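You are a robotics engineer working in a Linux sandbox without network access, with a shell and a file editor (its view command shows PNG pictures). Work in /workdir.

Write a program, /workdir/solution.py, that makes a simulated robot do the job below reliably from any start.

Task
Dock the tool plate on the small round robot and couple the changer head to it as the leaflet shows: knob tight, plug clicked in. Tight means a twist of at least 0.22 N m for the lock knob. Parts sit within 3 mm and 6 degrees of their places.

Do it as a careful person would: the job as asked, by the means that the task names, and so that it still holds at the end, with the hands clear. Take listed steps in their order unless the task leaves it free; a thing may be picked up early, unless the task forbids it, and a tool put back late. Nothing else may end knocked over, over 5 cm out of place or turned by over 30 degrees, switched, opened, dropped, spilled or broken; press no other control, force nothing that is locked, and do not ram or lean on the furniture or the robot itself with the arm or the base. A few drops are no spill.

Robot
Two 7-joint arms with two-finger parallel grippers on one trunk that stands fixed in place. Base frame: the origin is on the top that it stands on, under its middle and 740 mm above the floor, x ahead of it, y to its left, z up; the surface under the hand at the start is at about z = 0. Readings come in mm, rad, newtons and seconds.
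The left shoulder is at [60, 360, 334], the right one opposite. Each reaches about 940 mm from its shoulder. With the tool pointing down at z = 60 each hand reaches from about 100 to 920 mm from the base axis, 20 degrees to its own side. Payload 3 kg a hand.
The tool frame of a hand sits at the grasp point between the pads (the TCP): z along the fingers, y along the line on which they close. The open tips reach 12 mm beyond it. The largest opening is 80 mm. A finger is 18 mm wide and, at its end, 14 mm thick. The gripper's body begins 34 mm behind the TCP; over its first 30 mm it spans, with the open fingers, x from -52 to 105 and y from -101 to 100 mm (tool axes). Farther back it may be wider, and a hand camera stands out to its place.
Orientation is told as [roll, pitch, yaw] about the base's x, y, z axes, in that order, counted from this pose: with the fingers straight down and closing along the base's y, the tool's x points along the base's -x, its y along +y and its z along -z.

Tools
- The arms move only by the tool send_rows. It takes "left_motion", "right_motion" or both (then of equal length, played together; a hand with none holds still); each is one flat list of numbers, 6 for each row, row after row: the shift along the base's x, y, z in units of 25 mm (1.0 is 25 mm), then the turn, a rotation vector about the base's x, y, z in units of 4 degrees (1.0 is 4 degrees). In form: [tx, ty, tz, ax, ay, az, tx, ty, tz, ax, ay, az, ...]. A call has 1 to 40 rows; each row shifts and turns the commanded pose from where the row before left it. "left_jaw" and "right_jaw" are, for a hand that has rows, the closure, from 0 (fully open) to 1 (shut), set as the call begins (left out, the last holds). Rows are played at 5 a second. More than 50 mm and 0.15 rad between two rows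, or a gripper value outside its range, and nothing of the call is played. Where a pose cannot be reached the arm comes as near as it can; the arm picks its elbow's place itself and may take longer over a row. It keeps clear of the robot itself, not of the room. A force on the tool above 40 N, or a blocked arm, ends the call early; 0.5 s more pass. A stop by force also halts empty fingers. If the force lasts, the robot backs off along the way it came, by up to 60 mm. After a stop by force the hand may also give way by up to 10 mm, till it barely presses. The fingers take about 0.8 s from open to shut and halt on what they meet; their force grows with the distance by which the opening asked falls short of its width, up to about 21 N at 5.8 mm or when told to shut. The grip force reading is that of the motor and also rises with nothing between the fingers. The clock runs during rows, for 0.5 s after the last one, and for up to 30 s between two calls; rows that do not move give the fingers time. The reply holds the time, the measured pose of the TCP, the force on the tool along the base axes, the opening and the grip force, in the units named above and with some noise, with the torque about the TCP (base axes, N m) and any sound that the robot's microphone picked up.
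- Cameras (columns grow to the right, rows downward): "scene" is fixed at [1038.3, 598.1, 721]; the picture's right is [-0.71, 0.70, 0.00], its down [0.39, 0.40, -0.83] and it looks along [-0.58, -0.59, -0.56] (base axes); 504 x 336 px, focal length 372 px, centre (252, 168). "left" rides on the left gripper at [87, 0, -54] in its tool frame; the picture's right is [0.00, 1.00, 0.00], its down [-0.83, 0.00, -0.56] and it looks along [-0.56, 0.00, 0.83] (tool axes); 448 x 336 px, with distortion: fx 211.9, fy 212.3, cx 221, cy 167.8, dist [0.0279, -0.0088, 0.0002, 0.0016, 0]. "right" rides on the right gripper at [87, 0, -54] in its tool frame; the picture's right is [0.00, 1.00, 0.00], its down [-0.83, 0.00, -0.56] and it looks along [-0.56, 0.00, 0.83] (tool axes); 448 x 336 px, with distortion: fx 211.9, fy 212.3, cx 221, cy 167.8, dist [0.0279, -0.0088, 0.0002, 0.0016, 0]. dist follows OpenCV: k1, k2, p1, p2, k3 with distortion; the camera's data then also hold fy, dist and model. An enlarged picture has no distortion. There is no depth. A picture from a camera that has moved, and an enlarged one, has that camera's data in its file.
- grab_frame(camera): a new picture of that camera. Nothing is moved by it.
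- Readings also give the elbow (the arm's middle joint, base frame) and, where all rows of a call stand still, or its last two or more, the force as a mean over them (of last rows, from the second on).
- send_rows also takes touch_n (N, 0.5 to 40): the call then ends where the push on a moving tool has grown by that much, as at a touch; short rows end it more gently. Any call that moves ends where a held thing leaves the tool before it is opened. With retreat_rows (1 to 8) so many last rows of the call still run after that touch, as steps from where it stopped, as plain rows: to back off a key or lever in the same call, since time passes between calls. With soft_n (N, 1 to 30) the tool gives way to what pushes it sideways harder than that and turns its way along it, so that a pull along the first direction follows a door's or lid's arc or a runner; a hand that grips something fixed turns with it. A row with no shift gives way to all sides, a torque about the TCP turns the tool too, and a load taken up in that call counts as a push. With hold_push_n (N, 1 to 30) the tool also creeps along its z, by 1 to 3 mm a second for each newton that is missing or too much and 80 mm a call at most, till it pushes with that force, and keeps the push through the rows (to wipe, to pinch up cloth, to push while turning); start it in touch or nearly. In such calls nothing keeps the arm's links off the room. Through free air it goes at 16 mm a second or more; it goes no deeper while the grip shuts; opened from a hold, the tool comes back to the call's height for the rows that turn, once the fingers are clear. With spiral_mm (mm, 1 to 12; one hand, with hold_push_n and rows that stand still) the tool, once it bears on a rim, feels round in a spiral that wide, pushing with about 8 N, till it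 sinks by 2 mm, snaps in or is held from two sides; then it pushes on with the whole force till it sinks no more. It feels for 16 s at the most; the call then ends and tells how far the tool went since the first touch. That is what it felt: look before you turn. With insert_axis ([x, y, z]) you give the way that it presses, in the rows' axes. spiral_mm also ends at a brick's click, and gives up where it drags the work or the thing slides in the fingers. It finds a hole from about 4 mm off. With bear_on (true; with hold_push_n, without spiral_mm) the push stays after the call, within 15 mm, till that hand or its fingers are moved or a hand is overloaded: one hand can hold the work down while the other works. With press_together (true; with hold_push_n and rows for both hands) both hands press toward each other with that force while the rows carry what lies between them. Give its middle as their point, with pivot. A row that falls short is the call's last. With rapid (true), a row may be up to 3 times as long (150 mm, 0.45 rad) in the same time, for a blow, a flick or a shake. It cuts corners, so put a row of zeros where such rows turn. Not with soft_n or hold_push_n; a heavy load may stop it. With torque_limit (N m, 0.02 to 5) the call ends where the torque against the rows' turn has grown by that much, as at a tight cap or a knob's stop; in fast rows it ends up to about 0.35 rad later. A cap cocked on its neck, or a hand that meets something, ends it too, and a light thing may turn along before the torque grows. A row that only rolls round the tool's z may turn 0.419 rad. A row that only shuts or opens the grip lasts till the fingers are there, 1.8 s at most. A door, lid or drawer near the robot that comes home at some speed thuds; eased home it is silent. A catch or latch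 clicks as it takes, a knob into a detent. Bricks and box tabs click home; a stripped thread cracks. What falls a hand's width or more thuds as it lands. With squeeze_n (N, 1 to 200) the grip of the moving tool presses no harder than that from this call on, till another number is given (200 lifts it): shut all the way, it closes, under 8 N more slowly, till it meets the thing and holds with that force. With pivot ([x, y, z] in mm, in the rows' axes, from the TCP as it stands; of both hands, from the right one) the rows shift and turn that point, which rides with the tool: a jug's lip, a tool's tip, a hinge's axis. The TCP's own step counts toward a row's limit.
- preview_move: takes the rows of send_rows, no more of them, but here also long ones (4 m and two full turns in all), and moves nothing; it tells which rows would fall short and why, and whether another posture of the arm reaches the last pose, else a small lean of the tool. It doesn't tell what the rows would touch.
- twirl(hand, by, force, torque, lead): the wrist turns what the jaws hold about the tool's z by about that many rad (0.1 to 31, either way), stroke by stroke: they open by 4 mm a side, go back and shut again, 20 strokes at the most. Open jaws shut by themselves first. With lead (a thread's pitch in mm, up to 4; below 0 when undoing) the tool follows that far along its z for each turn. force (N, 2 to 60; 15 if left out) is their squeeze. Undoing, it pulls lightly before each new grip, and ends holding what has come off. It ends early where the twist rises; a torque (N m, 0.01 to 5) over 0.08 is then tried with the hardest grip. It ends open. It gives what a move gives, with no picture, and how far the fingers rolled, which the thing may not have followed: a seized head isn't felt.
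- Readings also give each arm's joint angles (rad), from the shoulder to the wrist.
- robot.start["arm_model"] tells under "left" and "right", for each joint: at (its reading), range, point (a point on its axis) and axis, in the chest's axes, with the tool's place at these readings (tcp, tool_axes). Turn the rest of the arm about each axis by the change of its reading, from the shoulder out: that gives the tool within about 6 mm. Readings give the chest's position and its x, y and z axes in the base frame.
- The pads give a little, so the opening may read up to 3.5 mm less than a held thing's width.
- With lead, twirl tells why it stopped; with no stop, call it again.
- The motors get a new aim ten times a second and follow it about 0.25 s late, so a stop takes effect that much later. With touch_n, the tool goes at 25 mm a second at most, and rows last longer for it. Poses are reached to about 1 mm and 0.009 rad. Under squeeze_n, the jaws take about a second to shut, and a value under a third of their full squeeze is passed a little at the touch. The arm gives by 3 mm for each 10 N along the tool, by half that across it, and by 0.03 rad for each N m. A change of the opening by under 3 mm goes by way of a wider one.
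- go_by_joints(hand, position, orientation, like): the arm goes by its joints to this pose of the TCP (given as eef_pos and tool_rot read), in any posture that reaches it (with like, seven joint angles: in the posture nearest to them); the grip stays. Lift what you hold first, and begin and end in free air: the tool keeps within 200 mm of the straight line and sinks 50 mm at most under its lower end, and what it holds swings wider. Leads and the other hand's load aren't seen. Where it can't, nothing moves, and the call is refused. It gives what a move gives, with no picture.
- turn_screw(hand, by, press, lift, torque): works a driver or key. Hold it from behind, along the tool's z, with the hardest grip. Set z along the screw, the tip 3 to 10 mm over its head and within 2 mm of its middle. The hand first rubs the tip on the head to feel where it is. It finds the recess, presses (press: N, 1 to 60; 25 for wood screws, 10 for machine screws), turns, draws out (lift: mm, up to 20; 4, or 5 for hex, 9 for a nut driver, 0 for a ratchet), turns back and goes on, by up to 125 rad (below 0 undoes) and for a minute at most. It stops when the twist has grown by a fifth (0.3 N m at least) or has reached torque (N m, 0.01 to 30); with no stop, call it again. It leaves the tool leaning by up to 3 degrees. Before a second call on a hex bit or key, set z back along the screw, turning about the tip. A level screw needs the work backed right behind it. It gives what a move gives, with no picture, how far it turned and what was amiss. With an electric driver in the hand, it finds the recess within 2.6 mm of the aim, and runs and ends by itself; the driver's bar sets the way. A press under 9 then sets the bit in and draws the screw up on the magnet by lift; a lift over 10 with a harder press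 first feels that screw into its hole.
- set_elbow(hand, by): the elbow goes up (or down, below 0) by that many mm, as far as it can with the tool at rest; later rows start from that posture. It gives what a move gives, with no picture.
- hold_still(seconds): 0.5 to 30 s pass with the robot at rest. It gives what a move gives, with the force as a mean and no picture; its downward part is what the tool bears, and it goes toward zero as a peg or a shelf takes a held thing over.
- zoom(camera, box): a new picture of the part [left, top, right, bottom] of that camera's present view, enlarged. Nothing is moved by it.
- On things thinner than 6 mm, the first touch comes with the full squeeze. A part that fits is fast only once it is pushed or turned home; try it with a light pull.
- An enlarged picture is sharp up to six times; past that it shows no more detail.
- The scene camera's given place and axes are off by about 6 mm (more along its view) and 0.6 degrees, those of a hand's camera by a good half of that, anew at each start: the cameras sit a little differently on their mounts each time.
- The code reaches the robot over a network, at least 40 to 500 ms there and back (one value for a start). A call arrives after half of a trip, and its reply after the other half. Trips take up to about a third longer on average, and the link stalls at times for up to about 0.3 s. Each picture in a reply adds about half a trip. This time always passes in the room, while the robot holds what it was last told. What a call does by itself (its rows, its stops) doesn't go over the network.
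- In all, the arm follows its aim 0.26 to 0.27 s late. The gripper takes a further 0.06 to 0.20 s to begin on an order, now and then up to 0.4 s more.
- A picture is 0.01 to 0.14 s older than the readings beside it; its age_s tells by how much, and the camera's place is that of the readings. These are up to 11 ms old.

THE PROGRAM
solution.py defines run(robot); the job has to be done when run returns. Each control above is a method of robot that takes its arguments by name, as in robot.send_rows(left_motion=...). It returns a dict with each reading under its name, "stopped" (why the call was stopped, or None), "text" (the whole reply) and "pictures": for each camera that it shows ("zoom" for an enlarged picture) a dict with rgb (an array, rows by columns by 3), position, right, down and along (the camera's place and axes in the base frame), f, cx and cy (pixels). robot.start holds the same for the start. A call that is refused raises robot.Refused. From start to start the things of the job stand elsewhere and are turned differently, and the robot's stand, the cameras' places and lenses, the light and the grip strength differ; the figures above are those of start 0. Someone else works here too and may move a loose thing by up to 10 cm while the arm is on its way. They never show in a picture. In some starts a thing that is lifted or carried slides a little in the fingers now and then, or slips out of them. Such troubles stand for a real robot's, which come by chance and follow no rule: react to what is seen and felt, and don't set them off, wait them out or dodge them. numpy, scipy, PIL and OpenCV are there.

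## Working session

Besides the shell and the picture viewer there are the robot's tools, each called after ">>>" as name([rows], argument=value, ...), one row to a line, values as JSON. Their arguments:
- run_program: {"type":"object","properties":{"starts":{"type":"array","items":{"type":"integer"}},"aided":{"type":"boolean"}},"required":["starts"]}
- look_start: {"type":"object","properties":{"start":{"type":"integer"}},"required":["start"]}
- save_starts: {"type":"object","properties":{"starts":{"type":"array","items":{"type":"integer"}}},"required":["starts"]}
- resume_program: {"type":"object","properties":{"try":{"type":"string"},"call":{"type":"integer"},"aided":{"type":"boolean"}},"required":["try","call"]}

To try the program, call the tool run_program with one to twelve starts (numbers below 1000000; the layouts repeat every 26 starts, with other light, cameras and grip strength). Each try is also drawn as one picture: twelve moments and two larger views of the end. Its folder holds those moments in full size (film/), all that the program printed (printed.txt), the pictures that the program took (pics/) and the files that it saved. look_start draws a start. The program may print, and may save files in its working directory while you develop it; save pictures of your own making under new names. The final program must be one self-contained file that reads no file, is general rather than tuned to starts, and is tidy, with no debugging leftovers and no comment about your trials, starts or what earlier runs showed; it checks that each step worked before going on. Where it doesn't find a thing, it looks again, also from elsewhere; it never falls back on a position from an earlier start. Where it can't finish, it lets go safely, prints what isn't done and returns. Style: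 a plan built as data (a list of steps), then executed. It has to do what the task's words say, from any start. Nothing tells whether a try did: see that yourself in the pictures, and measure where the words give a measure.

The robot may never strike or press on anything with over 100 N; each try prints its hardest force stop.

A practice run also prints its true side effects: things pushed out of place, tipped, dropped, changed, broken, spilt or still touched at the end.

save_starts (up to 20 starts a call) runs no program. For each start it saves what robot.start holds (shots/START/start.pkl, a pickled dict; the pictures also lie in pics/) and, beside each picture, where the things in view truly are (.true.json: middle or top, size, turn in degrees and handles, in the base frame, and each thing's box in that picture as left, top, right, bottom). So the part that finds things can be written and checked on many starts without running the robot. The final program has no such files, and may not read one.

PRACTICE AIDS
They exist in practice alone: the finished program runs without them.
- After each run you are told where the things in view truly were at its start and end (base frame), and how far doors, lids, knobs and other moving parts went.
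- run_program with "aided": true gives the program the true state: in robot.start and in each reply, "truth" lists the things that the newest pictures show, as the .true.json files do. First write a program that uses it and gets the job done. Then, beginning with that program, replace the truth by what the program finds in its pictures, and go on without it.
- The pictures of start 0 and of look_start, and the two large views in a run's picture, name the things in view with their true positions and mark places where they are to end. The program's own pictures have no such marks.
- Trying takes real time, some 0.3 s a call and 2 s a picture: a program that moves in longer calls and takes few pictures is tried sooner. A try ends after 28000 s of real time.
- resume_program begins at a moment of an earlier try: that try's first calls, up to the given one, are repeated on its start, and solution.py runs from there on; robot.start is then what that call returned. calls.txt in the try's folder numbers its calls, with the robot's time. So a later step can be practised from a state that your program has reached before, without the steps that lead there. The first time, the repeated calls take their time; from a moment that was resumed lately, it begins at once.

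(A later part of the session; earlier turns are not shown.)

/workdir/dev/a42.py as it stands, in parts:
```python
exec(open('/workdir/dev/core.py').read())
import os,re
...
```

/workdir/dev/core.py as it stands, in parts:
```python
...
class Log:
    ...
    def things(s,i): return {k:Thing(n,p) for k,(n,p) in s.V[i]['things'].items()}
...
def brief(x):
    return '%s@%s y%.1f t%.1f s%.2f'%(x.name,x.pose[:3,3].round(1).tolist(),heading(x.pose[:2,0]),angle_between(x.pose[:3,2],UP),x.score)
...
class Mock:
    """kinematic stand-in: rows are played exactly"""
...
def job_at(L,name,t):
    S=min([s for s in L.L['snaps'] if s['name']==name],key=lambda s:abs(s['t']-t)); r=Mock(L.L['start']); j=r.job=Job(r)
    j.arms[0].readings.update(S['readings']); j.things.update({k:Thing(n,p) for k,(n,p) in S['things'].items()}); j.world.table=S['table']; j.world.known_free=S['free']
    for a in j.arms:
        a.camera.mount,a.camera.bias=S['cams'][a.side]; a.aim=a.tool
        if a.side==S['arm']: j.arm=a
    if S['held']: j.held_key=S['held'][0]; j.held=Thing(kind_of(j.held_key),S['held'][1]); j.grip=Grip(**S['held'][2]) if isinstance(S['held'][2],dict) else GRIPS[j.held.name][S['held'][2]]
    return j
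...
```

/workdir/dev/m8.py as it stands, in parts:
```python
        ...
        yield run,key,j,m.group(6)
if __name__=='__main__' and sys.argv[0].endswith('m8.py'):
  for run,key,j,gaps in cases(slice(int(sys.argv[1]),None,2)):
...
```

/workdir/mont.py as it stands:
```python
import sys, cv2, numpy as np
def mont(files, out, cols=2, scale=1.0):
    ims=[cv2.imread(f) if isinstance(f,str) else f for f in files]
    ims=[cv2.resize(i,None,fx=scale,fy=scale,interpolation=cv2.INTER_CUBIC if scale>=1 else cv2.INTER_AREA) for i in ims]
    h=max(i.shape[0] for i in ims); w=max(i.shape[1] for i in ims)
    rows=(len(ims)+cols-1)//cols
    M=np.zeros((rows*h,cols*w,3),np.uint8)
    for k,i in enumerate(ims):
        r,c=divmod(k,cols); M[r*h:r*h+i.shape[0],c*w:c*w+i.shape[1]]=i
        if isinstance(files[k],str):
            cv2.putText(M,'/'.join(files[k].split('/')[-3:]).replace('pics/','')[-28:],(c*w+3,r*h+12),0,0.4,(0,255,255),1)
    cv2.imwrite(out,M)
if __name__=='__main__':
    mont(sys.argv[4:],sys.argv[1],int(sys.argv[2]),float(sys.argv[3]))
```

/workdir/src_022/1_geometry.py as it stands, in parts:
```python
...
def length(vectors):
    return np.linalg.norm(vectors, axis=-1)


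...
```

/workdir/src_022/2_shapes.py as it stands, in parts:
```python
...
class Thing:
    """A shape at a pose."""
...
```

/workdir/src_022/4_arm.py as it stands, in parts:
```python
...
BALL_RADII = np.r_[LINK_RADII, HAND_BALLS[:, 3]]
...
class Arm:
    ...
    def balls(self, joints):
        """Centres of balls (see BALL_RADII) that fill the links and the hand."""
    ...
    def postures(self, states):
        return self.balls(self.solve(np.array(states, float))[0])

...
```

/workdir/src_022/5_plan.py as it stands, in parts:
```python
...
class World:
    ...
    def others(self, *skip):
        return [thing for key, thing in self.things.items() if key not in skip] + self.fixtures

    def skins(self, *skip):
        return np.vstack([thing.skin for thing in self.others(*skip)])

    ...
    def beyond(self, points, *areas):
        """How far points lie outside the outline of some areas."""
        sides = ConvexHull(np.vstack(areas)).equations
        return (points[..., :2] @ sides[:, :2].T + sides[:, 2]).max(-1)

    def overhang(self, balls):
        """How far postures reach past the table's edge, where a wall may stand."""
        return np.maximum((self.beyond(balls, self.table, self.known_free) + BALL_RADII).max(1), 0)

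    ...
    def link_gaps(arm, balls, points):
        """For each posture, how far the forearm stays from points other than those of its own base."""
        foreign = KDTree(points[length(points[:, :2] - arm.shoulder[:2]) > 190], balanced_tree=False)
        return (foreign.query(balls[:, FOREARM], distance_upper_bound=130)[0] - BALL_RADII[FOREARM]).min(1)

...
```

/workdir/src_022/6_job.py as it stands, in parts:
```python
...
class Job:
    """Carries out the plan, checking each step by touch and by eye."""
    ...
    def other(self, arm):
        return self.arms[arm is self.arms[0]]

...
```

```bash
cd /workdir && cat src/3_vision.py
```

```text
# -------------------------------------------------------------------------------------- vision

MOUNT_SLACK = np.array([3, 3, 3, 0.4, 0.4, 0.4])
NEUTRAL = np.array([0.2, -0.16])
HUES = {"blue": (134, 0.4), "green": (-150, 0.2), "gold": (-82, 0.22), "orange": (-49, 0.25), "red": (-5, 0.25),
        "blue ink": (124, 0.12), "orange ink": (-28, 0.14)}


def ramp(values, low, high):
    return np.clip((values - low) / (high - low), 0, 1).astype(np.float32)


def blurred(image, sigma):
    return cv2.GaussianBlur(image, (0, 0), sigma)


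class Camera:
    """A camera, with what has been learnt of it: its mount's error, and the table's tint in its pictures."""

    def __init__(self, robot, name):
        picture = robot.start["pictures"][name]
        self.robot, self.name = robot, name
        self.size = np.array(picture["rgb"].shape[1::-1])
        self.focal, self.centre = picture["f"], np.array([picture["cx"], picture["cy"]])
        self.mount, self.bias, self.tint = np.zeros(6), np.zeros(3), np.zeros(2)
        self.learn_tint(View(picture, self))

    def learn_tint(self, view):
        """The table is the commonest bluish thing in a wide picture."""
        chroma = view.chroma.reshape(-1, 2) + self.tint
        bluish = chroma[chroma[:, 1] - chroma[:, 0] > 0.2]
        if len(bluish) > 0.04 * len(chroma):
            self.tint = np.median(bluish, axis=0)
            for _ in range(4):
                self.tint = np.median(chroma[length(chroma - self.tint) < 0.08], axis=0)

    def take(self, middle=None, zoom=1.0, hand=None):
        """An enlarged picture, which is free of distortion."""
        half = self.size / 2 / np.clip(zoom, 1.02, 5)
        middle = np.clip(self.size / 2 if middle is None else middle, half, self.size - half)
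        frame = [int(round(value)) for value in (*(middle - half), *(middle + half))]
        return View(ask(self.robot, "zoom", camera=self.name, box=frame)["pictures"]["zoom"], self, hand)


class View:
    """A picture, its camera, and the hand that the camera rides on."""

    def __init__(self, picture, camera, hand=None):
        self.rgb = np.asarray(picture["rgb"], np.float32)
        self.size = np.array(self.rgb.shape[1::-1])
        self.camera, self.hand, self.maps = camera, hand, {}
        self.given = np.eye(4)
        axes = np.array([picture["right"], picture["down"], picture["along"]], float).T
        self.given[:3, :3] = Rotation.from_matrix(axes).as_matrix()
        self.given[:3, 3] = picture["position"] + camera.bias
        self.focal = np.array([picture["f"], picture.get("fy", picture["f"])], float)
        self.centre = np.array([picture["cx"], picture["cy"]], float) - 0.5

    def halved(self):
        if "halved" not in self.maps:
            half = self.maps["halved"] = copy.copy(self)
            half.rgb, half.maps = cv2.pyrDown(self.rgb), {}
            half.size, half.focal, half.centre = np.array(half.rgb.shape[1::-1]), self.focal / 2, self.centre / 2
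        return self.maps["halved"]

    @property
    def chroma(self):
        """Log ratios of red and blue to green, less the table's."""
        logs = np.log(blurred(self.rgb, 0.7) + 4)
        return logs[..., [0, 2]] - logs[..., [1]] - self.camera.tint

    def colour(self, name):
        """For each pixel, from 0 to 1, how well it fits a colour."""
        if name not in self.maps:
            chroma = self.chroma
            tinge = chroma - NEUTRAL
            if name in HUES:
                hue, least = HUES[name]
                fit = ramp(length(tinge), least - 0.07, least + 0.05) * ramp(np.abs(wrapped(heading(tinge) - hue)), 26, 14)
            elif name == "not gold":
                fit = 1 - self.colour("gold")
            elif name == "table":
                fit = ramp(length(chroma), 0.12, 0.06)
            elif name == "print":
                fit = ramp(blurred(self.edge_maps().max(0) * self.colour("white"), 5), 0.2, 0.55)
            elif name in ("steel", "black"):
                fit = ramp(length(chroma - NEUTRAL / 2), 0.32, 0.2)
            else:
                fit = ramp(length(tinge), 0.19, 0.11)
            self.maps[name] = fit
        return self.maps[name]

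    def oddness(self, span):
        """How far each pixel stands out, in light or colour, from what lies within some pixels of it."""
        logs = np.log(blurred(self.rgb, 0.8) + 8)
        excess = logs - cv2.medianBlur((logs * 44 + 0.5).astype(np.uint8), 2 * int(span) + 1) / 44
        return np.maximum(ramp(np.abs(excess.mean(2)), 0.05, 0.25), ramp(np.abs(excess[..., 0] - excess[..., 2]), 0.08, 0.17))

    def edge_maps(self):
        """For eight directions, how clearly an edge crosses each pixel or its neighbours."""
        if "edges" not in self.maps:
            smooth = blurred(self.rgb, 0.7)
            dx, dy = (cv2.Sobel(smooth, cv2.CV_32F, *order) / 8 for order in ((1, 0), (0, 1)))
            xx, yy, xy = (dx * dx).sum(2), (dy * dy).sum(2), (dx * dy).sum(2)
            strength = ramp(np.sqrt(xx + yy) / (smooth.mean(2) + 25), 0.012, 0.05)
            angle = np.arctan2(2 * xy, xx - yy) / 2
            maps = [strength * ramp(np.abs(np.cos(angle - k * np.pi / 8)), 0.75, 0.96) for k in range(8)]
            self.maps["edges"] = np.array([(cv2.dilate(each, None) + blurred(each, 1)) / 2 for each in maps])
        return self.maps["edges"]

    @property
    def pose(self):
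        return self.given @ nudge(self.camera.mount)

    @property
    def eye(self):
        return self.pose[:3, 3]

    def project(self, points, camera=None):
        camera = self.pose if camera is None else camera
        local = (points - camera[:3, 3]) @ camera[:3, :3]
        return self.centre + self.focal * local[..., :2] / np.maximum(local[..., 2:], 1e-3)

    def at_height(self, pixels, z):
        """Where the rays through these pixels meet a level."""
        flat = (np.asarray(pixels, float) - self.centre) / self.focal
        rays = np.concatenate([flat, np.ones_like(flat[..., :1])], -1) @ self.pose[:3, :3].T
        return self.eye + rays * (z - self.eye[2]) / np.minimum(rays[..., 2:], -1e-3)

    def scale(self, point):
        """Pixels for each mm at that point."""
        return self.focal[0] / max((point - self.eye) @ self.pose[:3, 2], 1)

    def shows(self, points, others=()):
        pixels, eye = self.project(points), self.eye
        seen = ((pixels > 2) & (pixels < self.size - 3)).all(1)
        for other in [*others, *([self.hand] if self.hand else [])]:
            seen[seen] = ~other.hides(points[seen], eye)
        return seen


def outline(thing, view, others=()):
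    """The edge points that a view should show: in the thing's frame, as pixels, with their normals."""
    edges = thing.shape.edges
    eye = moved(inverse(thing.pose), view.eye)
    sight = unit(eye - edges[:, :3])
    first, second = ((edges[:, i:i + 3] * sight).sum(1) for i in (6, 9))
    bend = (edges[:, 6:9] * edges[:, 9:]).sum(1)
    creased = (np.minimum(first, second) > 0) & ((bend < 0.5) | (bend > 0.99999))
    edges = edges[(first * second < 0) | creased]
    edges = edges[view.shows(moved(thing.pose, edges[:, :3]), [thing, *others])]
    pixels = view.project(moved(thing.pose, edges[:, :3]))
    along = unit(view.project(moved(thing.pose, edges[:, :3] + 0.05 * edges[:, 3:6])) - pixels)
    return edges[:, :3], pixels, along[:, ::-1] * (1, -1)


def patches(thing, view, others=()):
    """For each of a thing's colours, pixels at which a view should show it. Sides that mirror are left out."""
    faces, colours = thing.shape.faces, thing.shape.colours
    facing = (faces[:, 3:] * unit(moved(inverse(thing.pose), view.eye) - faces[:, :3])).sum(1) > 0.35
    on_gold = any(other.name == "plate" and other.distance(thing.middle) < 10 for other in others)
    mirroring = ("grey", "black", "steel") if on_gold and upright(thing) else ("grey", "black")
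    facing &= (faces[:, 5] > 0.7) | np.isin(colours, mirroring, invert=True)
    result = {}
    for colour in sorted(set(colours[facing]) - {""}):
        points = moved(thing.pose, faces[facing & (colours == colour), :3])
        points = points[::len(points) // 50 + 1]
        points = points[view.shows(points, [thing, *others])]
        if len(points) > 3:
            result[colour] = view.project(points)
    return result


def surround(thing, view, others=()):
    """Pixels just outside a thing, where the table should show if the thing stands on it."""
    hull = cv2.convexHull(view.project(moved(thing.pose, thing.shape.corners)).astype(np.float32))[:, 0]
    hull = np.r_[hull, hull[:1]]
    run = np.r_[0, np.cumsum(length(np.diff(hull, axis=0)))]
    pixels = np.stack([np.interp(np.linspace(0, run[-1], 40, endpoint=False), run, each) for each in hull.T], 1)
    pixels += 5.5 * unit(pixels - pixels.mean(0))
    return pixels[view.shows(view.at_height(pixels, 0), others)]


def colour_score(thing, view, others=()):
    fits = [sample(view.colour(colour), pixels[None]).mean() for colour, pixels in patches(thing, view, others).items()]
    return float(np.mean(fits)) if fits else 0.0


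def sample(image, pixels):
    pixels = pixels.astype(np.float32)
    return cv2.remap(image, pixels[..., 0], pixels[..., 1], cv2.INTER_LINEAR, borderMode=cv2.BORDER_REPLICATE)


def nearest_edges(view, pixels, normals, reach):
    """For each pixel: the distance along its normal to the clearest edge nearby, and how clear that is."""
    steps = np.arange(-reach - 2, reach + 2.01, 0.5)
    profile = sample(view.rgb, pixels[:, None] + steps[:, None] * normals[:, None])
    slope = length(gaussian_filter1d(profile, 1.6, axis=1, order=1))[:, 3:-3]
    steps = steps[3:-3]
    before, here, after = slope[:, :-2], slope[:, 1:-1], slope[:, 2:]
    peaks = np.where((here >= before) & (here > after), here, 0)
    best = (np.sqrt(peaks) * np.exp(-0.7 * (steps[1:-1] / reach) ** 2)).argmax(1)
    before, peak, after = (values[np.arange(len(best)), best] for values in (before, peaks, after))
    fraction = np.clip(0.25 * (before - after) / np.minimum(before - 2 * peak + after, -1e-6), -0.25, 0.25)
    contrast = peak / (profile.mean((1, 2)) + 25)
    return steps[best + 1] + fraction, np.clip((contrast - 0.006) / 0.02, 0, 1)


def refine(thing, views, slack, others=(), axes=None, reaches=(5, 3, 2), mount_slack=np.zeros(6)):
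    """Fit a thing's edges to pictures. Its score is the share of edges found where they should be.

    `slack` tells how far it may shift along and turn about `axes` (the base's if left out);
    `mount_slack` does the same for the camera's mount, which is then corrected too.
    """
    frame = np.eye(4) if axes is None else axes.copy()
    frame[:3, 3] = thing.middle
    before, after = frame, inverse(frame) @ thing.pose
    slack = np.r_[slack, mount_slack].astype(float)
    free, values, mount = slack > 0, np.zeros(12), views[0].camera.mount.copy()
    for reach in reaches:
        current, matches = thing.at(before @ nudge(values[:6]) @ after), []
        for view in views:
            points, pixels, normals = outline(current, view, others)
            if len(points):
                shifts, weights = nearest_edges(view, pixels, normals, reach)
                matches.append((view, points, pixels + shifts[:, None] * normals, normals, weights))
        if sum(len(match[1]) for match in matches) < 12:
            return Thing(thing.name, thing.pose, thing.shape)

        def misses():
            placed, shift = before @ nudge(values[:6]) @ after, values[6:] if free[6:].any() else None
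            return np.concatenate([
                ((view.project(moved(placed, points), None if shift is None else view.given @ nudge(mount + shift))
                  - found) * normals).sum(1) for view, points, found, normals, _ in matches])

        def residuals(guess):
            values[free] = guess
            miss = misses() / (reach / 4)
            return np.r_[np.sqrt(weights * np.log1p(miss ** 2)) * np.sign(miss), 2 * guess / slack[free]]

        weights = np.concatenate([match[4] for match in matches])
        values[free] = least_squares(residuals, values[free] + 1e-3, x_scale=slack[free], max_nfev=12,
                                     diff_step=None).x
        if free[6:].any():
            views[0].camera.mount[:] = mount + values[6:]
    score = float(np.mean(weights * np.exp(-0.5 * misses() ** 2)))
    return Thing(thing.name, before @ nudge(values[:6]) @ after, thing.shape, score)


def slide(thing, view, radius, others=()):
    """Slide a thing over its level, by up to about that radius, to where its edges and colours fit best."""
    while view.scale(thing.middle) * min(thing.shape.radius, 70) > 42:
        view = view.halved()
    points, pixels, normals = outline(thing, view, others)
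    colours = patches(thing, view, others)
    if len(pixels) < 12 or not colours:
        return Thing(thing.name, thing.pose, thing.shape)
    anchor = moved(thing.pose, points.mean(0))
    reach = int(np.clip(radius * view.scale(anchor), 2, 24))

    def gathered(maps, layers, at):
        padded = np.pad(maps, ((0, 0), (reach, reach), (reach, reach)))
        windows = sliding_window_view(padded, (2 * reach + 1,) * 2, axis=(1, 2))
        return windows[layers, at[:, 1].round().astype(int), at[:, 0].round().astype(int)].mean(0)

    fit = gathered(view.edge_maps(), (heading(normals) / 22.5).round().astype(int) % 8, pixels)
    fit = fit * (0.15 + np.mean([gathered(view.colour(name)[None], 0, at) for name, at in colours.items()], axis=0))
    around = surround(thing, view) if abs(thing.skin[:, 2].min()) < 11 else []
    if len(around):
        fit *= 0.2 + 0.8 * gathered(view.colour("table")[None], 0, around)
    best = np.array(np.unravel_index(fit.argmax(), fit.shape))[::-1] - reach
    shift = view.at_height(view.project(anchor) + best, anchor[2]) - anchor
    return Thing(thing.name, pose(shift) @ thing.pose, thing.shape, float(fit.max()))


def judged(thing, view, others=(), slack=None):
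    """Fit a thing that stands on a level to a picture, and score it by its edges and colours."""
    symmetric = thing.name in ROUND_PARTS and upright(thing)
    reach = max(2.5, view.scale(thing.middle) * min(thing.shape.radius, 70) / 12)
    thing = refine(thing, [view], slack or [4, 4, 0, 0, 0, 0 if symmetric else 6], others, reaches=(reach, reach / 2 + 1, 2))
    thing.score *= 0.2 + 0.8 * colour_score(thing, view, others)
    around = surround(thing, view, others) if abs(thing.skin[:, 2].min()) < 11 else []
    if len(around):
        thing.score *= ramp(sample(view.colour("table"), around[None]).mean(), -0.1, 0.7)
    return thing


def fit_in_hand(part, view, tool):
    """Fit a held part to a picture: as it was gripped or, if that fits clearly better, slid down or swung."""
    spin, fits = 0 if part.name in ROUND_PARTS else 1.5, []
    for swing in (0, -8, 8, -16, 16, -25, 25):
        swung = tool @ pose(pitch=swing) @ inverse(tool) @ part.pose
        guesses = best_first(slide(part.at(pose(-sunk * UP) @ swung), view.halved(), 4)
                             for sunk in range(0, 17, 4 if swing else 2))
        for guess in guesses[:1] if swing else [part, *guesses[:4]]:
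            slack = [1.5, 0.5, 0.4 if guess is part else 1.5, 0.4, 4 if swing else 1, spin]
            fits.append(refine(guess, [view], slack, axes=tool, reaches=(6, 4, 2)))

    def merit(fit):
        drift = moved(fit.pose @ inverse(part.pose), tool[:3, 3]) - tool[:3, 3]
        doubt = 0.06 * ramp(abs(drift[2]), 0.5, 2) + 0.05 * max(drift[2] - 1, 0)
        doubt += 0.012 * length(drift[:2]) + 0.02 * abs(drift @ tool[:3, 1])
        return fit.score - doubt - 0.005 * angle_between(fit.pose[:3, 2], part.pose[:3, 2])

    return max(fits, key=merit)


def visible_share(thing, view, others=()):
    return view.shows(thing.skin, others).mean()


def seeds(view, solid, others):
    """Pixels at which a blob of a solid's colour and size stands out, the clearest first."""
    span, coarse = np.sort(np.ptp(solid.corners, axis=0))[1] * view.scale(view.at_height(view.size / 2, 0)), view
    while span > 20:
        span, coarse = span / 2, coarse.halved()
    plain = solid.colour == "steel"
    image = coarse.oddness(2 * span + 2) if plain else coarse.colour(solid.colour)
    blob = blurred(image, 0.3 * span + 0.3) - (1.3 if plain else 0.8) * blurred(image, 1.3 * span + 1)
    peaks = np.argwhere((blob == cv2.dilate(blob, np.ones((int(span) | 1,) * 2))) & (blob > 0.08))
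    for pixel in peaks[np.argsort(-blob[tuple(peaks.T)])][:40, ::-1] * view.focal / coarse.focal:
        level = level_under(view, pixel, 6, others)
        spot = view.at_height(pixel, level + 6)
        if length(spot[:2]) < 1300 and view.shows(spot[None], others)[0]:
            yield pixel, level


def rest_poses(name, lying):
    """The ways in which a thing can rest on a level: standing, or lying after a fall."""
    if lying:
        turns = [pose(yaw=yaw, pitch=90) for yaw in range(0, 360, 12)] if name in ROUND_PARTS else []
    elif name in ROUND_PARTS:
        turns = [pose()]
    else:
        turns = [pose(yaw=yaw) for yaw in range(0, 180 if name == "holder" else 360, 9)]
    return [pose(-moved(turn, SHAPES[name].corners)[:, 2].min() * UP) @ turn for turn in turns]


def end_for_end(thing):
    return thing.at(pose(thing.middle, 180) @ pose(-thing.middle) @ thing.pose)


def search(name, view, others=(), may_lie=False):
    """Things of this kind that a picture seems to show. Lying ones have to fit a little better."""
    shape, found = SHAPES[name], []
    solid = max(shape.solids, key=lambda each: (each.colour in HUES, bool(each.colour), each.hull.volume))
    sites = itertools.islice(seeds(view, solid, others), 3 if solid.colour in HUES else 8)
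    for (pixel, level), lying in itertools.product(sites, {False, may_lie}):
        guesses = []
        for rest in rest_poses(name, lying):
            anchor = moved(rest, solid.corners.mean(0))
            guess = Thing(name, pose(view.at_height(pixel, level + anchor[2]) - anchor) @ rest)
            guesses.append(slide(guess, view, 0.3 * shape.radius + 8))
        guesses = best_first(guess for guess in guesses if guess.score > 0.15)[:2]
        for guess in guesses + [end_for_end(guess) for guess in guesses if lying]:
            thing = judged(guess, view, others)
            thing.score -= 0.06 * lying
            clash = any(other.distance(thing.skin).min() < -6 or other.distance(thing.middle) < 3 for other in others)
            if not clash and visible_share(thing, view, others) > 0.55:
                found.append(thing)
    return found


def level_under(view, pixel, height, others):
    """The height of the surface that bears what is seen at a pixel: the table, or a flat top over it."""
    tops = [(FLAT_TOPS[other.name], other) for other in others if other.name in FLAT_TOPS]
    return max((top for top, other in tops if other.distance(view.at_height(pixel, top + height) - (height + 2) * UP) < 0),
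               default=0.0)


def table_region(view):
    """The outlines, as pixels, of the large table-coloured areas."""
    mask = cv2.morphologyEx((view.colour("table") > 0.5).astype(np.uint8), cv2.MORPH_OPEN, np.ones((5, 5)))
    outlines = cv2.findContours(mask, cv2.RETR_LIST, cv2.CHAIN_APPROX_NONE)[0]
    return [each for each in outlines if cv2.contourArea(each) > 0.015 * mask.size]


def find_drums(view):
    """Where the round robot's body may stand in a wide picture, whichever way it faces."""
    borders = table_region(view)
    if not borders:
        return []
    table = view.at_height(np.vstack(borders)[:, 0], 0)[:, :2]
    low, high = np.maximum(table.min(0), -1100), np.minimum(table.max(0), 1100)
    places = [np.array([x, y, 0]) for x in np.arange(low[0], high[0], 80) for y in np.arange(low[1], high[1], 80)]
    guesses = [Thing("drum", pose(place)) for place in places]
    guesses = best_first(slide(guess, view, 50) for guess in guesses if visible_share(guess, view) > 0.7)
    return [judged(guess, view, slack=[10, 10, 0, 0, 0, 0]) for guess in guesses[:4]]


def ring_pixels(centre, view):
    """Where a picture shows the middles of the two rings on the round robot that stands near a place."""
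    steps = np.arange(-100, 100, 0.5)
    grid = centre + np.dstack([*np.meshgrid(steps, steps), np.full((len(steps),) * 2, 100)])
    radii = np.hypot(*np.mgrid[-40:41, -40:41]) / 2
    band = np.exp(-0.5 * ((radii - 13.5) / 1.5) ** 2)
    stencil = band / band.sum() - (radii < 20) / (radii < 20).sum()
    matches = [cv2.filter2D(sample(view.colour(ring.colour), view.project(grid)), -1, stencil) for ring in RINGS]
    middles = np.array([grid.reshape(-1, 3)[match.argmax()] for match in matches])
    clear = min(match.max() for match in matches) > 0.17 and abs(length(middles[1] - middles[0]) - 76) < 15
    return view.project(middles) if clear else None


def find_rings(centre, view):
    """The round robot, if a picture shows its rings."""
    pixels = ring_pixels(centre, view)
    if pixels is None:
        return None
    blue, orange = view.at_height(pixels, 100)
    return Thing("round robot", pose((blue + orange) / 2 - 100 * UP, heading(orange - blue)))


def tune_camera(rings, views):
    """Correct a hand camera's mount until its pictures of the round robot agree. Returns the round robot."""
    sightings = [(view, ring_pixels(rings.pose[:3, 3], view)) for view in views]
    sightings = [(view, pixels) for view, pixels in sightings if pixels is not None]
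    if len(sightings) < 4:
        raise Trouble("too few pictures show the rings")

    def placed(values):
        return rings.pose @ pose((values[0], values[1], 0), values[2])

    def residuals(values):
        middles = moved(placed(values), [ring.centre for ring in RINGS])
        misses = [view.project(middles, view.given @ nudge(values[3:])) - pixels for view, pixels in sightings]
        return np.r_[np.ravel(misses), 0.5 * values[3:] / MOUNT_SLACK]

    values = least_squares(residuals, np.full(9, 1e-3), loss="soft_l1").x
    views[0].camera.mount[:] = values[3:]
    return refine(rings.at(placed(values)), views, [1, 1, 0, 0, 0, 0.5], reaches=(3, 2), mount_slack=MOUNT_SLACK / 2)


def leaflet_guesses(view):
    """Poses at which the leaflet's foot runs along a straight border of the table's colour."""
    guesses = []
    for border in table_region(view):
        corners = view.at_height(cv2.approxPolyDP(border, 2.0, True)[:, 0], 0)
        for first, second in zip(corners, np.roll(corners, 1, axis=0)):
            if 70 < length(second - first) < 470:
                for start, end in ((first, second), (second, first)):
                    turn = pose(yaw=heading(end - start))
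                    guesses += [pose(start - moved(turn, (-210, -95, 0))) @ turn,
                                pose(end - moved(turn, (210, -95, 0))) @ turn]
    return [Thing("leaflet", guess) for guess in guesses if length(guess[:2, 3]) < 1300]


def leaflet_support(leaflet, view, others):
    """How much of a leaflet's outline a picture shows against the table, with print inside it."""
    board = moved(leaflet.pose, leaflet.shape.faces[::5, :3])
    inside = view.project(board[view.shows(board, [leaflet, *others])])[None]
    _, pixels, normals = outline(leaflet, view, others) if inside.size > 8 else (None, [], None)
    if len(pixels) < 5:
        return 0.0
    outward = 4 * normals * np.sign(((pixels - view.project(board.mean(0))) * normals).sum(1))[:, None]
    table = view.colour("table")
    border = (sample(table, (pixels + outward)[None]) - 2 * sample(table, (pixels - outward)[None])).sum()
    return float(border + (sample(view.colour("print"), inside) - sample(table, inside) - 0.2).sum())


def find_leaflet(views, work, others):
    """The leaflet, which faces the work, if the pictures show it."""
    guesses = [guess for view in views for guess in leaflet_guesses(view)]
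    guesses = [guess for guess in guesses if moved(inverse(guess.pose), work)[1] < 0]
    for _ in range(2):
        for guess in guesses:
            guess.score = sum(leaflet_support(guess, view, others) for view in views)
        guesses = best_first(guesses)[:4]
        best = guesses[0] if guesses and guesses[0].score > 20 else None
        guesses += [refine(guess, views, [15, 15, 0, 0, 0, 4], others, reaches=(8, 4)) for guess in guesses]
    return best
```

```bash
cd /workdir && cat > dev/a43.py <<'E'
exec(open('/workdir/dev/core.py').read())
def report(run,t0,t1,name):
    L=Log(run); j=job_at(L,name,t0); w=j.world
    print(run,'table',w.table.round().tolist()); print(' free',w.known_free.round().tolist())
    print(' things',[brief(t) for t in w.things.values()])
    rd=dict(j.arms[0].readings)
    for nm,h,k,rep in L.L['moves']:
        if t0<=rep['time_s']<=t1:
            arm=j.arms[h=='right']; arm.readings.update(rep); b=arm.balls(arm.joints); pl=arm.postures([arm.state])
            G={}
            for t in w.others():
                p=t.skin; p=p[length(p[:,:2]-arm.shoulder[:2])>190]
                if len(p): d=length(b[0][:,None]-p).min(1)-BALL_RADII; d=d[:15]; G[t.name]=(round(d.min()),int(d.argmin()))
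            o=j.other(arm); ob=o.balls(o.joints)[0]; d=(cdist(b[0],ob)-BALL_RADII).min(1)-BALL_RADII; G['other']=(round(d.min()),int(d.argmin()))
            G={k:v for k,v in G.items() if v[0]<60}
            oh=w.beyond(b,w.table,w.known_free)+BALL_RADII if len(w.table) else np.zeros((1,1))
            print(rep['time_s'],h,nm,'overhang %.0f ball %d'%(oh.max(),oh.argmax()),b[0,oh.argmax()].round(),'planned %.0f'%w.overhang(pl)[0],G,'LEANT' if 'leant' in rep['text'] else '')
    return L,j
if __name__=='__main__':
    report('022_start91',21.9,40,'survey'); report('017_start81',295,316,'pick'); report('022_start33',305,323,'pick')
E
python3 dev/a43.py
```

```text
022_start91 table [[1035.0, -371.0], [1035.0, -359.0], [1035.0, -346.0], [1035.0, -321.0], [1035.0, -308.0], [1035.0, -296.0], [1035.0, -283.0], [1035.0, -271.0], [1035.0, -258.0], [1035.0, -245.0], [1035.0, -233.0], [1035.0, -220.0], [1034.0, -208.0], [1034.0, -195.0], [1034.0, -183.0], [1034.0, -170.0], [1034.0, -158.0], [1034.0, -132.0], [1030.0, 373.0], [1025.0, 396.0], [1011.0, 400.0], [992.0, 402.0], [752.0, 403.0], [566.0, 403.0], [496.0, 403.0], [440.0, 403.0], [436.0, 402.0], [345.0, 375.0], [-198.0, -97.0], [-210.0, -111.0], [-211.0, -413.0], [-206.0, -448.0], [-200.0, -458.0], [-38.0, -534.0], [-11.0, -534.0], [23.0, -535.0], [91.0, -535.0], [340.0, -533.0], [972.0, -523.0], [982.0, -521.0], [1018.0, -482.0]]
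 free [[1176.0, 443.0], [65.0, 490.0], [-95.0, 460.0], [-187.0, 0.0], [-124.0, -346.0], [-111.0, -405.0], [-105.0, -426.0], [-95.0, -460.0], [75.0, -488.0], [318.0, -488.0], [540.0, -453.0], [555.0, -449.0], [566.0, -438.0]]
 things ['drum@[398.4, -81.3, -0.0] y0.0 t0.0 s0.00']
21.9 right send_rows overhang -25 ball 8 [ 318. -446.  603.] planned 0 {} 
28.4 right send_rows overhang 12 ball 6 [ -24. -484.  630.] planned 3 {} 
29.6 right set_elbow overhang 11 ball 6 [ -24. -483.  630.] planned 3 {} 
30.9 right send_rows overhang 22 ball 6 [ -18. -495.  627.] planned 8 {} 
32.1 right set_elbow overhang 22 ball 6 [ -18. -494.  627.] planned 8 {} 
33.4 right send_rows overhang 31 ball 6 [  -9. -503.  625.] planned 9 {} 
34.6 right set_elbow overhang 31 ball 6 [  -9. -503.  625.] planned 9 {} 
35.9 right send_rows overhang 37 ball 6 [   6. -509.  625.] planned 10 {} 
37.0 right set_elbow overhang 37 ball 6 [   5. -510.  625.] planned 10 {} 
39.3 right send_rows overhang 31 ball 6 [   5. -503.  628.] planned 10 {} LEANT
017_start81 table [[1134.0, 316.0], [1133.0, 354.0], [1133.0, 360.0], [1133.0, 365.0], [1133.0, 370.0], [1133.0, 376.0], [1133.0, 381.0], [1133.0, 386.0], [1132.0, 391.0], [1130.0, 396.0], [1077.0, 398.0], [237.0, 405.0], [130.0, 393.0], [-44.0, 278.0], [-108.0, 199.0], [-130.0, -295.0], [-129.0, -301.0], [-129.0, -308.0], [-128.0, -314.0], [-128.0, -321.0], [-88.0, -523.0], [-81.0, -524.0], [-73.0, -524.0], [-64.0, -525.0], [-56.0, -525.0], [-47.0, -525.0], [-39.0, -526.0], [-31.0, -526.0], [65.0, -528.0], [510.0, -528.0], [553.0, -527.0], [560.0, -527.0], [944.0, -480.0], [1105.0, -457.0], [1123.0, -343.0], [1128.0, -266.0]]
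 free [[1018.0, 629.0], [75.0, 488.0], [-95.0, 460.0], [-187.0, 0.0], [-95.0, -460.0], [72.0, -489.0], [419.0, -489.0], [552.0, -464.0], [573.0, -458.0], [717.0, -386.0], [728.0, -375.0], [839.0, -185.0], [843.0, -170.0]]
 things ['round robot@[500.2, -80.4, 0.0] y179.8 t0.0 s0.00', 'leaflet@[740.4, -386.8, -0.0] y-172.8 t0.0 s0.00', 'holder@[769.6, -59.9, 0.0] y-0.3 t0.0 s0.00', 'plate@[500.0, -80.8, 124.0] y180.0 t0.0 s0.00', 'head@[270.1, -44.2, -0.0] y53.9 t0.0 s0.00', 'knob@[672.0, -208.5, 0.0] y0.0 t0.0 s0.00', 'plug@[619.9, 122.7, 0.0] y0.0 t0.0 s0.00', 'orange post@[462.8, -80.4, 88.0] y179.8 t0.0 s0.00', 'pin@[755.8, -136.7, -0.0] y0.0 t0.0 s0.00', 'blue post@[538.3, -79.4, 88.0] y-179.9 t0.0 s0.00', 'pin@[788.6, 58.2, 6.0] y-165.9 t90.0 s0.00']
295.9 left send_rows overhang -7 ball 0 [ 90. 421. 334.] planned 0 {} 
306.6 left send_rows overhang -33 ball 0 [116. 398. 334.] planned 0 {'round robot': (55, 8), 'plate': (35, 8), 'blue post': (50, 8)} 
307.8 left send_rows overhang -33 ball 0 [116. 399. 334.] planned 0 {'round robot': (48, 8), 'plate': (31, 8), 'blue post': (46, 8)} 
310.4 left send_rows overhang -31 ball 0 [114. 401. 334.] planned 0 {'round robot': (2, 8), 'plate': (5, 8), 'blue post': (23, 8)} LEANT
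311.6 left send_rows overhang -31 ball 0 [115. 400. 334.] planned 0 {'round robot': (1, 8), 'plate': (4, 8), 'blue post': (22, 8)} LEANT
312.5 left send_rows overhang -31 ball 0 [115. 400. 334.] planned 0 {'round robot': (1, 8), 'plate': (3, 8), 'blue post': (21, 8)} LEANT
314.2 left send_rows overhang -31 ball 0 [115. 400. 334.] planned 0 {'round robot': (1, 8), 'plate': (3, 8), 'blue post': (21, 8)} LEANT
315.5 left send_rows overhang -33 ball 0 [116. 399. 334.] planned 0 {'round robot': (55, 8), 'plate': (35, 8), 'blue post': (49, 8)} LEANT
022_start33 table [[1072.0, -233.0], [1071.0, -220.0], [1065.0, -207.0], [1023.0, -158.0], [986.0, -119.0], [909.0, -36.0], [819.0, 54.0], [768.0, 102.0], [671.0, 184.0], [389.0, 390.0], [277.0, 426.0], [-87.0, 346.0], [-91.0, 344.0], [-96.0, 340.0], [-100.0, 336.0], [-105.0, 333.0], [-182.0, 258.0], [-279.0, 152.0], [-282.0, 148.0], [-286.0, 144.0], [-289.0, 140.0], [-292.0, 136.0], [-296.0, 133.0], [-299.0, 129.0], [-184.0, -209.0], [-103.0, -322.0], [-95.0, -331.0], [367.0, -788.0], [465.0, -847.0], [558.0, -766.0], [694.0, -628.0], [799.0, -522.0], [844.0, -474.0], [893.0, -422.0], [947.0, -365.0], [1006.0, -302.0]]
 free [[610.0, 72.0], [610.0, 72.0], [610.0, 72.0], [605.0, 134.0], [598.0, 159.0], [564.0, 201.0], [542.0, 224.0], [173.0, 512.0], [152.0, 518.0], [-95.0, 460.0], [-606.0, 5.0], [-175.0, -390.0], [-95.0, -460.0], [268.0, -656.0], [283.0, -660.0], [298.0, -656.0], [299.0, -656.0], [537.0, -532.0], [548.0, -521.0], [552.0, -506.0], [568.0, -445.0], [573.0, -384.0]]
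 things ['round robot@[340.1, -85.6, 0.0] y-44.9 t0.0 s0.00', 'leaflet@[476.4, 224.3, 0.0] y-51.8 t0.0 s0.00', 'holder@[135.1, 90.3, 0.0] y135.1 t0.0 s0.00', 'plate@[340.7, -85.8, 124.0] y-45.2 t0.0 s0.00', 'head@[569.9, -190.2, -0.0] y-151.4 t0.0 s0.00', 'knob@[24.7, 193.9, 0.0] y0.0 t0.0 s0.00', 'plug@[100.2, -101.8, 0.0] y0.0 t0.0 s0.00', 'blue post@[312.6, -58.9, 88.0] y-44.9 t0.0 s0.00', 'orange post@[367.0, -112.1, 88.0] y-44.9 t0.0 s0.00', 'pin@[336.8, -61.7, 128.0] y-45.2 t0.0 s0.00', 'pin@[76.9, 208.2, -0.0] y0.0 t0.0 s0.00']
308.4 left set_elbow overhang 10 ball 5 [135. 461. 641.] planned 0 {'other': (46, 17)} 
309.2 left send_rows overhang 10 ball 5 [135. 461. 641.] planned 0 {'other': (46, 17)} 
311.6 right send_rows overhang -66 ball 0 [  -8. -365.  334.] planned 0 {'mast': (10, 7)} 
312.5 right set_elbow overhang -66 ball 0 [  -8. -365.  334.] planned 0 {'mast': (11, 7)} 
313.3 right send_rows overhang -53 ball 0 [  -4. -384.  334.] planned 0 {'mast': (2, 7)} 
314.3 right send_rows overhang -52 ball 0 [  -3. -385.  334.] planned 0 {'mast': (2, 7)} 
316.9 right send_rows overhang -50 ball 0 [  -2. -389.  334.] planned 0 {'mast': (-2, 7)} 
318.0 right send_rows overhang -50 ball 0 [  -2. -389.  334.] planned 0 {'mast': (-2, 7)} 
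318.9 right send_rows overhang -50 ball 0 [  -2. -388.  334.] planned 0 {'mast': (-2, 7)} LEANT
320.0 right send_rows overhang -50 ball 0 [  -2. -388.  334.] planned 0 {'mast': (-3, 7)} 
321.1 right send_rows overhang -51 ball 0 [  -2. -387.  334.] planned 0 {'mast': (-2, 7)} 
```

View /workdir/runs/022_start91/film/01_29s.png

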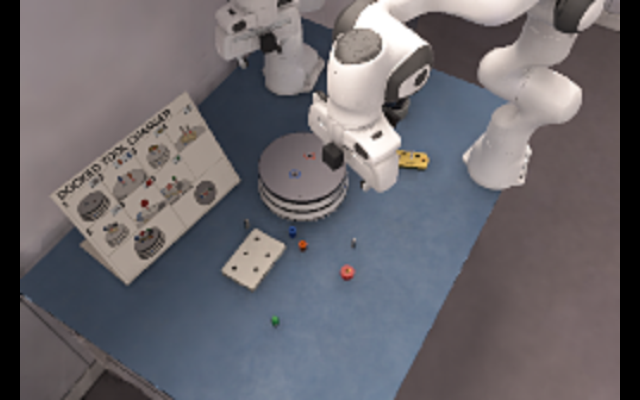

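```bash
cd /workdir && cat > dev/a44.py <<'E'
exec(open('/workdir/dev/core.py').read())
import os
pat=sys.argv[1:] or ['016','017','022']
for r in sorted(sum([glob.glob('runs/%s_*'%p) for p in pat],[])):
    if not os.path.exists(r+'/log.pkl'): continue
    L=Log(os.path.basename(r)); snaps=L.L['snaps']; j=job_at(L,'prepare',0); w=j.world; out=[]; si=0; cur=None; least=99; most=0
    for nm,h,k,rep in L.L['moves']:
        while si+1<len(snaps) and snaps[si+1]['t']<rep['time_s']: si+=1
        S=snaps[si]
        if cur is not S:
            cur=S; w.things.clear(); w.things.update({k:Thing(n,p) for k,(n,p) in S['things'].items()}); w.table=S['table']; w.known_free=S['free']; pts=w.skins()
        if not len(w.table): continue
        arm=j.arms[h=='right']; arm.readings.update(rep); b=arm.balls(arm.joints); pl=arm.postures([arm.state])
        ga,gp=[w.link_gaps(arm,x,pts)[0] for x in (b,pl)]; oa,op=[w.overhang(x)[0] for x in (b,pl)]
        least=min(least,ga); most=max(most,oa)
        if ga<12 or gp<12 or oa>22:
            what=min(w.others(),key=lambda t:w.link_gaps(arm,b,np.r_[t.skin,[[9999,0,0]]])[0]).name if ga<12 else ''
            o='%s %s g%.0f/%.0f%s oh%.0f/%.0f'%(S['name'],h[0],min(ga,99),min(gp,99),what,oa,op)
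            if not out or out[-1][1].split()[:2]!=o.split()[:2] or rep['time_s']-out[-1][0]>20: out.append((rep['time_s'],o))
    print(r[5:],'least %.0f most %.0f'%(least,most),'; '.join('%.0f %s'%o for o in out)[:330],flush=True)
E
python3 dev/a44.py
```

```text
016_start53 least 17 most 50 116 park l g99/99 oh34/0; 202 approach l g99/99 oh22/0; 223 approach l g99/99 oh29/0; 250 approach l g99/99 oh38/0; 281 park l g99/99 oh39/0
016_start56 least 59 most 59 24 survey r g99/99 oh38/0
016_start57 least 1 most 93 157 park l g99/99 oh59/0; 295 park l g99/99 oh39/0; 308 look_again r g7/9leaflet oh0/0; 355 look_again l g1/14mast oh0/0
016_start58 least 31 most 11 
016_start59 least -10 most 51 288 look_again l g10/10mast oh0/0; 300 park r g99/99 oh34/0; 924 park r g0/20mast oh0/0; 928 look_again r g-5/7mast oh0/0; 950 park r g3/8mast oh0/0
016_start62 least 2 most 15 264 look_again r g11/7round robot oh0/0; 301 look_again r g2/5round robot oh0/0
016_start63 least 33 most 14 
016_start65 least 50 most 13 
016_start66 least 15 most 19 
016_start70 least 52 most 44 47 survey r g99/99 oh26/7
017_start33 least -7 most 50 254 approach r g36/61 oh34/0; 263 look_again r g4/4mast oh0/0; 272 approach r g45/49 oh46/14; 304 park r g3/36mast oh0/0; 306 look_again r g3/37mast oh0/0; 316 park r g8/37mast oh0/0; 393 park r g-1/13mast oh0/0; 398 look_again r g-4/7mast oh0/0; 422 park r g4/8mast oh0/0
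017_start59 least -17 most 17 293 park l g3/24mast oh0/0; 295 look_again l g-3/21mast oh0/0; 318 park l g5/22mast oh0/0; 470 park r g8/8mast oh0/0; 471 look_again r g6/6mast oh0/0; 733 look_again l g4/35mast oh0/0
017_start61 least 48 most 40 21 park l g99/99 oh25/12; 647 approach l g99/99 oh40/10
017_start67 least 31 most 9 367 look_again l g32/5 oh0/0
017_start68 least 19 most 43 275 approach l g99/99 oh43/0; 282 look_again l g99/99 oh23/0; 464 look_again l g50/11 oh0/0
017_start69 least 38 most 29 393 approach r g99/99 oh29/8
017_start71 least 52 most 8 
017_start78 least 22 most 89 119 park l g99/99 oh28/0; 170 park l g99/99 oh42/0; 609 park l g99/99 oh26/5
017_start80 least 16 most 0 
017_start81 least 1 most 5 310 look_again l g2/20round robot oh0/0
017_start84 least 27 most 7 
017_start86 least 8 most 11 412 look_again r g8/41leaflet oh0/0
022_start33 least -3 most 72 111 park r g99/99 oh23/0; 220 park l g99/99 oh65/0; 265 approach r g43/43 oh28/3; 271 look_again r g1/2mast oh0/0; 280 approach r g47/48 oh41/14; 312 park r g10/27mast oh0/0; 314 look_again r g2/37mast oh0/0; 324 recover r g0/28mast oh0/0; 326 park r g0/28mast oh0/0; 404 park r g2/15mast oh0/0; 410 look_again r g7/7mast oh0/0; 4
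022_start67 least 27 most 16 
022_start69 least 40 most 29 384 approach r g99/99 oh28/7
022_start79 least 21 most 9 
022_start80 least 8 most 0 405 look_again r g8/15mast oh0/0
022_start82 least 60 most 90 27 survey r g99/99 oh50/0
022_start83 least 9 most 22 12 survey r g99/99 oh22/8; 264 look_again r g9/12leaflet oh0/0
022_start87 least 48 most 6 
022_start88 least 4 most 2 327 look_again r g7/4round robot oh0/0; 362 look_again r g5/7round robot oh0/0
022_start89 least 41 most 13 
022_start90 least 40 most 14 
022_start91 least 52 most 37 31 survey r g99/99 oh22/8; 75 survey r g99/99 oh22/6
```

```bash
cd /workdir && cat > dev/a45.py <<'E'
exec(open('/workdir/dev/core.py').read())
import os
for r in sorted(glob.glob('runs/01[3-7]_*')+glob.glob('runs/022_*')):
    if not os.path.exists(r+'/log.pkl'): continue
    try: L=Log(os.path.basename(r)); j=Job(Mock(L.L['start']))
    except Exception as e: print(r,e); continue
    w=j.world; p=w.fixtures[0].skin; last=None
    for nm,h,k,rep in L.L['moves']:
        arm=j.arms[h=='right']; arm.readings.update(rep); b=arm.balls(arm.joints)[0]
        d=cdist(b,p)-BALL_RADII[:,None]; i,m=np.unravel_index(d[:15].argmin(),d[:15].shape)
        lean_='leant' in rep['text'] or 'blocked' in (rep['stopped'] or '')
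        if d[i,m]<3 and (last is None or length(b[i]-last)>12 or lean_):
            last=b[i]; print(r[5:],rep['time_s'],h[0],'gap %.0f'%d[i,m],'ball',i,b[i].round(),'mast',p[m].round(),'tcp',np.round(rep[h+'_eef_pos']),np.degrees(rep[h+'_tool_rot'][1:]).round(),'LEANT' if lean_ else '')
E
python3 dev/a45.py
```

```text
013_start14 199.6 l gap 3 ball 6 [  7.  41. 409.] mast [-49.  11. 396.] tcp [ 206. -303.   94.] [43. 15.] 
013_start14 203.9 l gap -1 ball 6 [ 13.  34. 376.] mast [-42.  11. 368.] tcp [ 206. -302.   39.] [43. 14.] 
013_start14 215.7 l gap -0 ball 6 [-48.  73. 461.] mast [-81.  22. 451.] tcp [ 139. -150.   68.] [ 43. -18.] 
013_start14 220.0 l gap -3 ball 6 [-35.  66. 454.] mast [-67.  19. 437.] tcp [ 140. -150.   39.] [ 43. -18.] 
013_start7 430.8 l gap -3 ball 11 [ 35. -19. 376.] mast [-36.   0. 355.] tcp [  44. -130.   83.] [-15. 150.] 
013_start7 434.9 l gap -15 ball 11 [ 32. -29. 329.] mast [-29. -11. 314.] tcp [  46. -130.   29.] [-15. 150.] 
013_start7 438.9 l gap -4 ball 11 [ 35. -17. 377.] mast [-36.   0. 355.] tcp [  47. -130.   85.] [-15. 150.] 
013_start7 507.4 l gap -15 ball 11 [ 32. -29. 329.] mast [-29. -11. 314.] tcp [  48. -131.   29.] [-15. 150.] 
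013_start7 510.1 l gap -1 ball 11 [ 38. -19. 376.] mast [-36.   0. 355.] tcp [  48. -131.   84.] [-15. 150.] 
014_start33 554.7 l gap 0 ball 8 [-32.  84. 273.] mast [-38.  22. 273.] tcp [ 24. 192.  74.] [ 43. -75.] 
014_start33 558.4 l gap -7 ball 8 [-37.  74. 207.] mast [-25.  22. 218.] tcp [ 25. 195.  17.] [ 43. -75.] 
015_start64 329.6 l gap -0 ball 11 [ 58.   2. 307.] mast [-19.   0. 286.] tcp [ 147. -101.   15.] [  -0. -180.] 
016_start57 354.7 l gap 1 ball 11 [ 55. -19. 316.] mast [-23.   0. 300.] tcp [ 116. -114.   18.] [ 10. -97.] 
016_start59 923.8 r gap 0 ball 7 [ 48.   6. 268.] mast [-13.   0. 259.] tcp [ 63. 177. 109.] [  26. -125.] 
016_start59 926.2 r gap -10 ball 11 [ 33.  30. 343.] mast [-32.  11. 327.] tcp [ 21. 197.  73.] [  30. -120.] 
016_start59 930.5 r gap -9 ball 10 [ 20.   5. 382.] mast [-39.   0. 368.] tcp [ 24. 196.  18.] [  30. -120.] 
016_start59 934.8 r gap -3 ball 11 [ 39.  33. 346.] mast [-32.  11. 327.] tcp [ 24. 196.  73.] [  30. -120.] 
017_start33 266.3 r gap 3 ball 13 [ 46. -40. 216.] mast [ -2. -11. 204.] tcp [  46. -128.   30.] [25. 90.] 
017_start33 305.5 r gap 3 ball 7 [ 53.  36. 230.] mast [ -6.  11. 218.] tcp [ 76. 212.  77.] [-25.  60.] 
017_start33 308.1 r gap 1 ball 7 [ 61.  36. 184.] mast [  8.  11. 163.] tcp [ 78. 211.  29.] [-25.  60.] 
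017_start33 393.2 r gap -1 ball 7 [ 49.   6. 259.] mast [ -9.   0. 245.] tcp [ 69. 167.  91.] [  23. -131.] 
017_start33 395.2 r gap -0 ball 7 [ 49.  23. 248.] mast [ -9.  11. 231.] tcp [ 38. 187.  83.] [  28. -123.] 
017_start33 397.0 r gap -3 ball 11 [ 40.  32. 346.] mast [-32.  11. 327.] tcp [ 24. 194.  73.] [  30. -120.] 
017_start33 401.4 r gap -7 ball 10 [ 22.   5. 383.] mast [-39.   0. 368.] tcp [ 23. 197.  18.] [  30. -120.] 
017_start59 293.4 l gap 3 ball 11 [ 42. -16. 377.] mast [-36.   0. 355.] tcp [  47. -128.   84.] [ 15. -30.] 
017_start59 297.5 l gap -15 ball 11 [ 32. -28. 329.] mast [-29. -11. 314.] tcp [  45. -128.   30.] [ 15. -30.] 
017_start59 304.2 l gap -4 ball 11 [ 35. -17. 376.] mast [-36.   0. 355.] tcp [  44. -129.   84.] [ 15. -30.] 
017_start59 735.1 l gap 2 ball 11 [ 54.  -9. 329.] mast [-26.   0. 314.] tcp [  98. -100.   29.] [ 15. -15.] 
022_start33 271.1 r gap 1 ball 13 [ 43. -43. 215.] mast [ -2. -11. 204.] tcp [  44. -129.   28.] [25. 90.] 
022_start33 313.3 r gap 2 ball 7 [ 51.  33. 238.] mast [ -6.  11. 218.] tcp [ 76. 208.  85.] [-25.  60.] 
022_start33 316.9 r gap -2 ball 7 [ 58.  36. 185.] mast [  8.  11. 163.] tcp [ 76. 210.  31.] [-25.  60.] 
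022_start33 318.9 r gap -2 ball 7 [ 58.  35. 184.] mast [  8.  11. 163.] tcp [ 74. 209.  30.] [-25.  60.] LEANT
022_start33 321.1 r gap -2 ball 7 [ 55.  33. 203.] mast [  1.  11. 190.] tcp [ 73. 208.  50.] [-25.  60.] LEANT
022_start33 323.9 r gap 0 ball 7 [ 45.  33. 255.] mast [-12.  11. 245.] tcp [ 73. 209. 104.] [-25.  60.] 
022_start33 327.6 r gap 1 ball 7 [ 32.  30. 319.] mast [-25.  11. 300.] tcp [ 73. 206. 171.] [-25.  61.] 
022_start33 404.5 r gap 2 ball 7 [ 53.   4. 259.] mast [ -9.   0. 245.] tcp [ 71. 166.  91.] [  23. -131.] 
```

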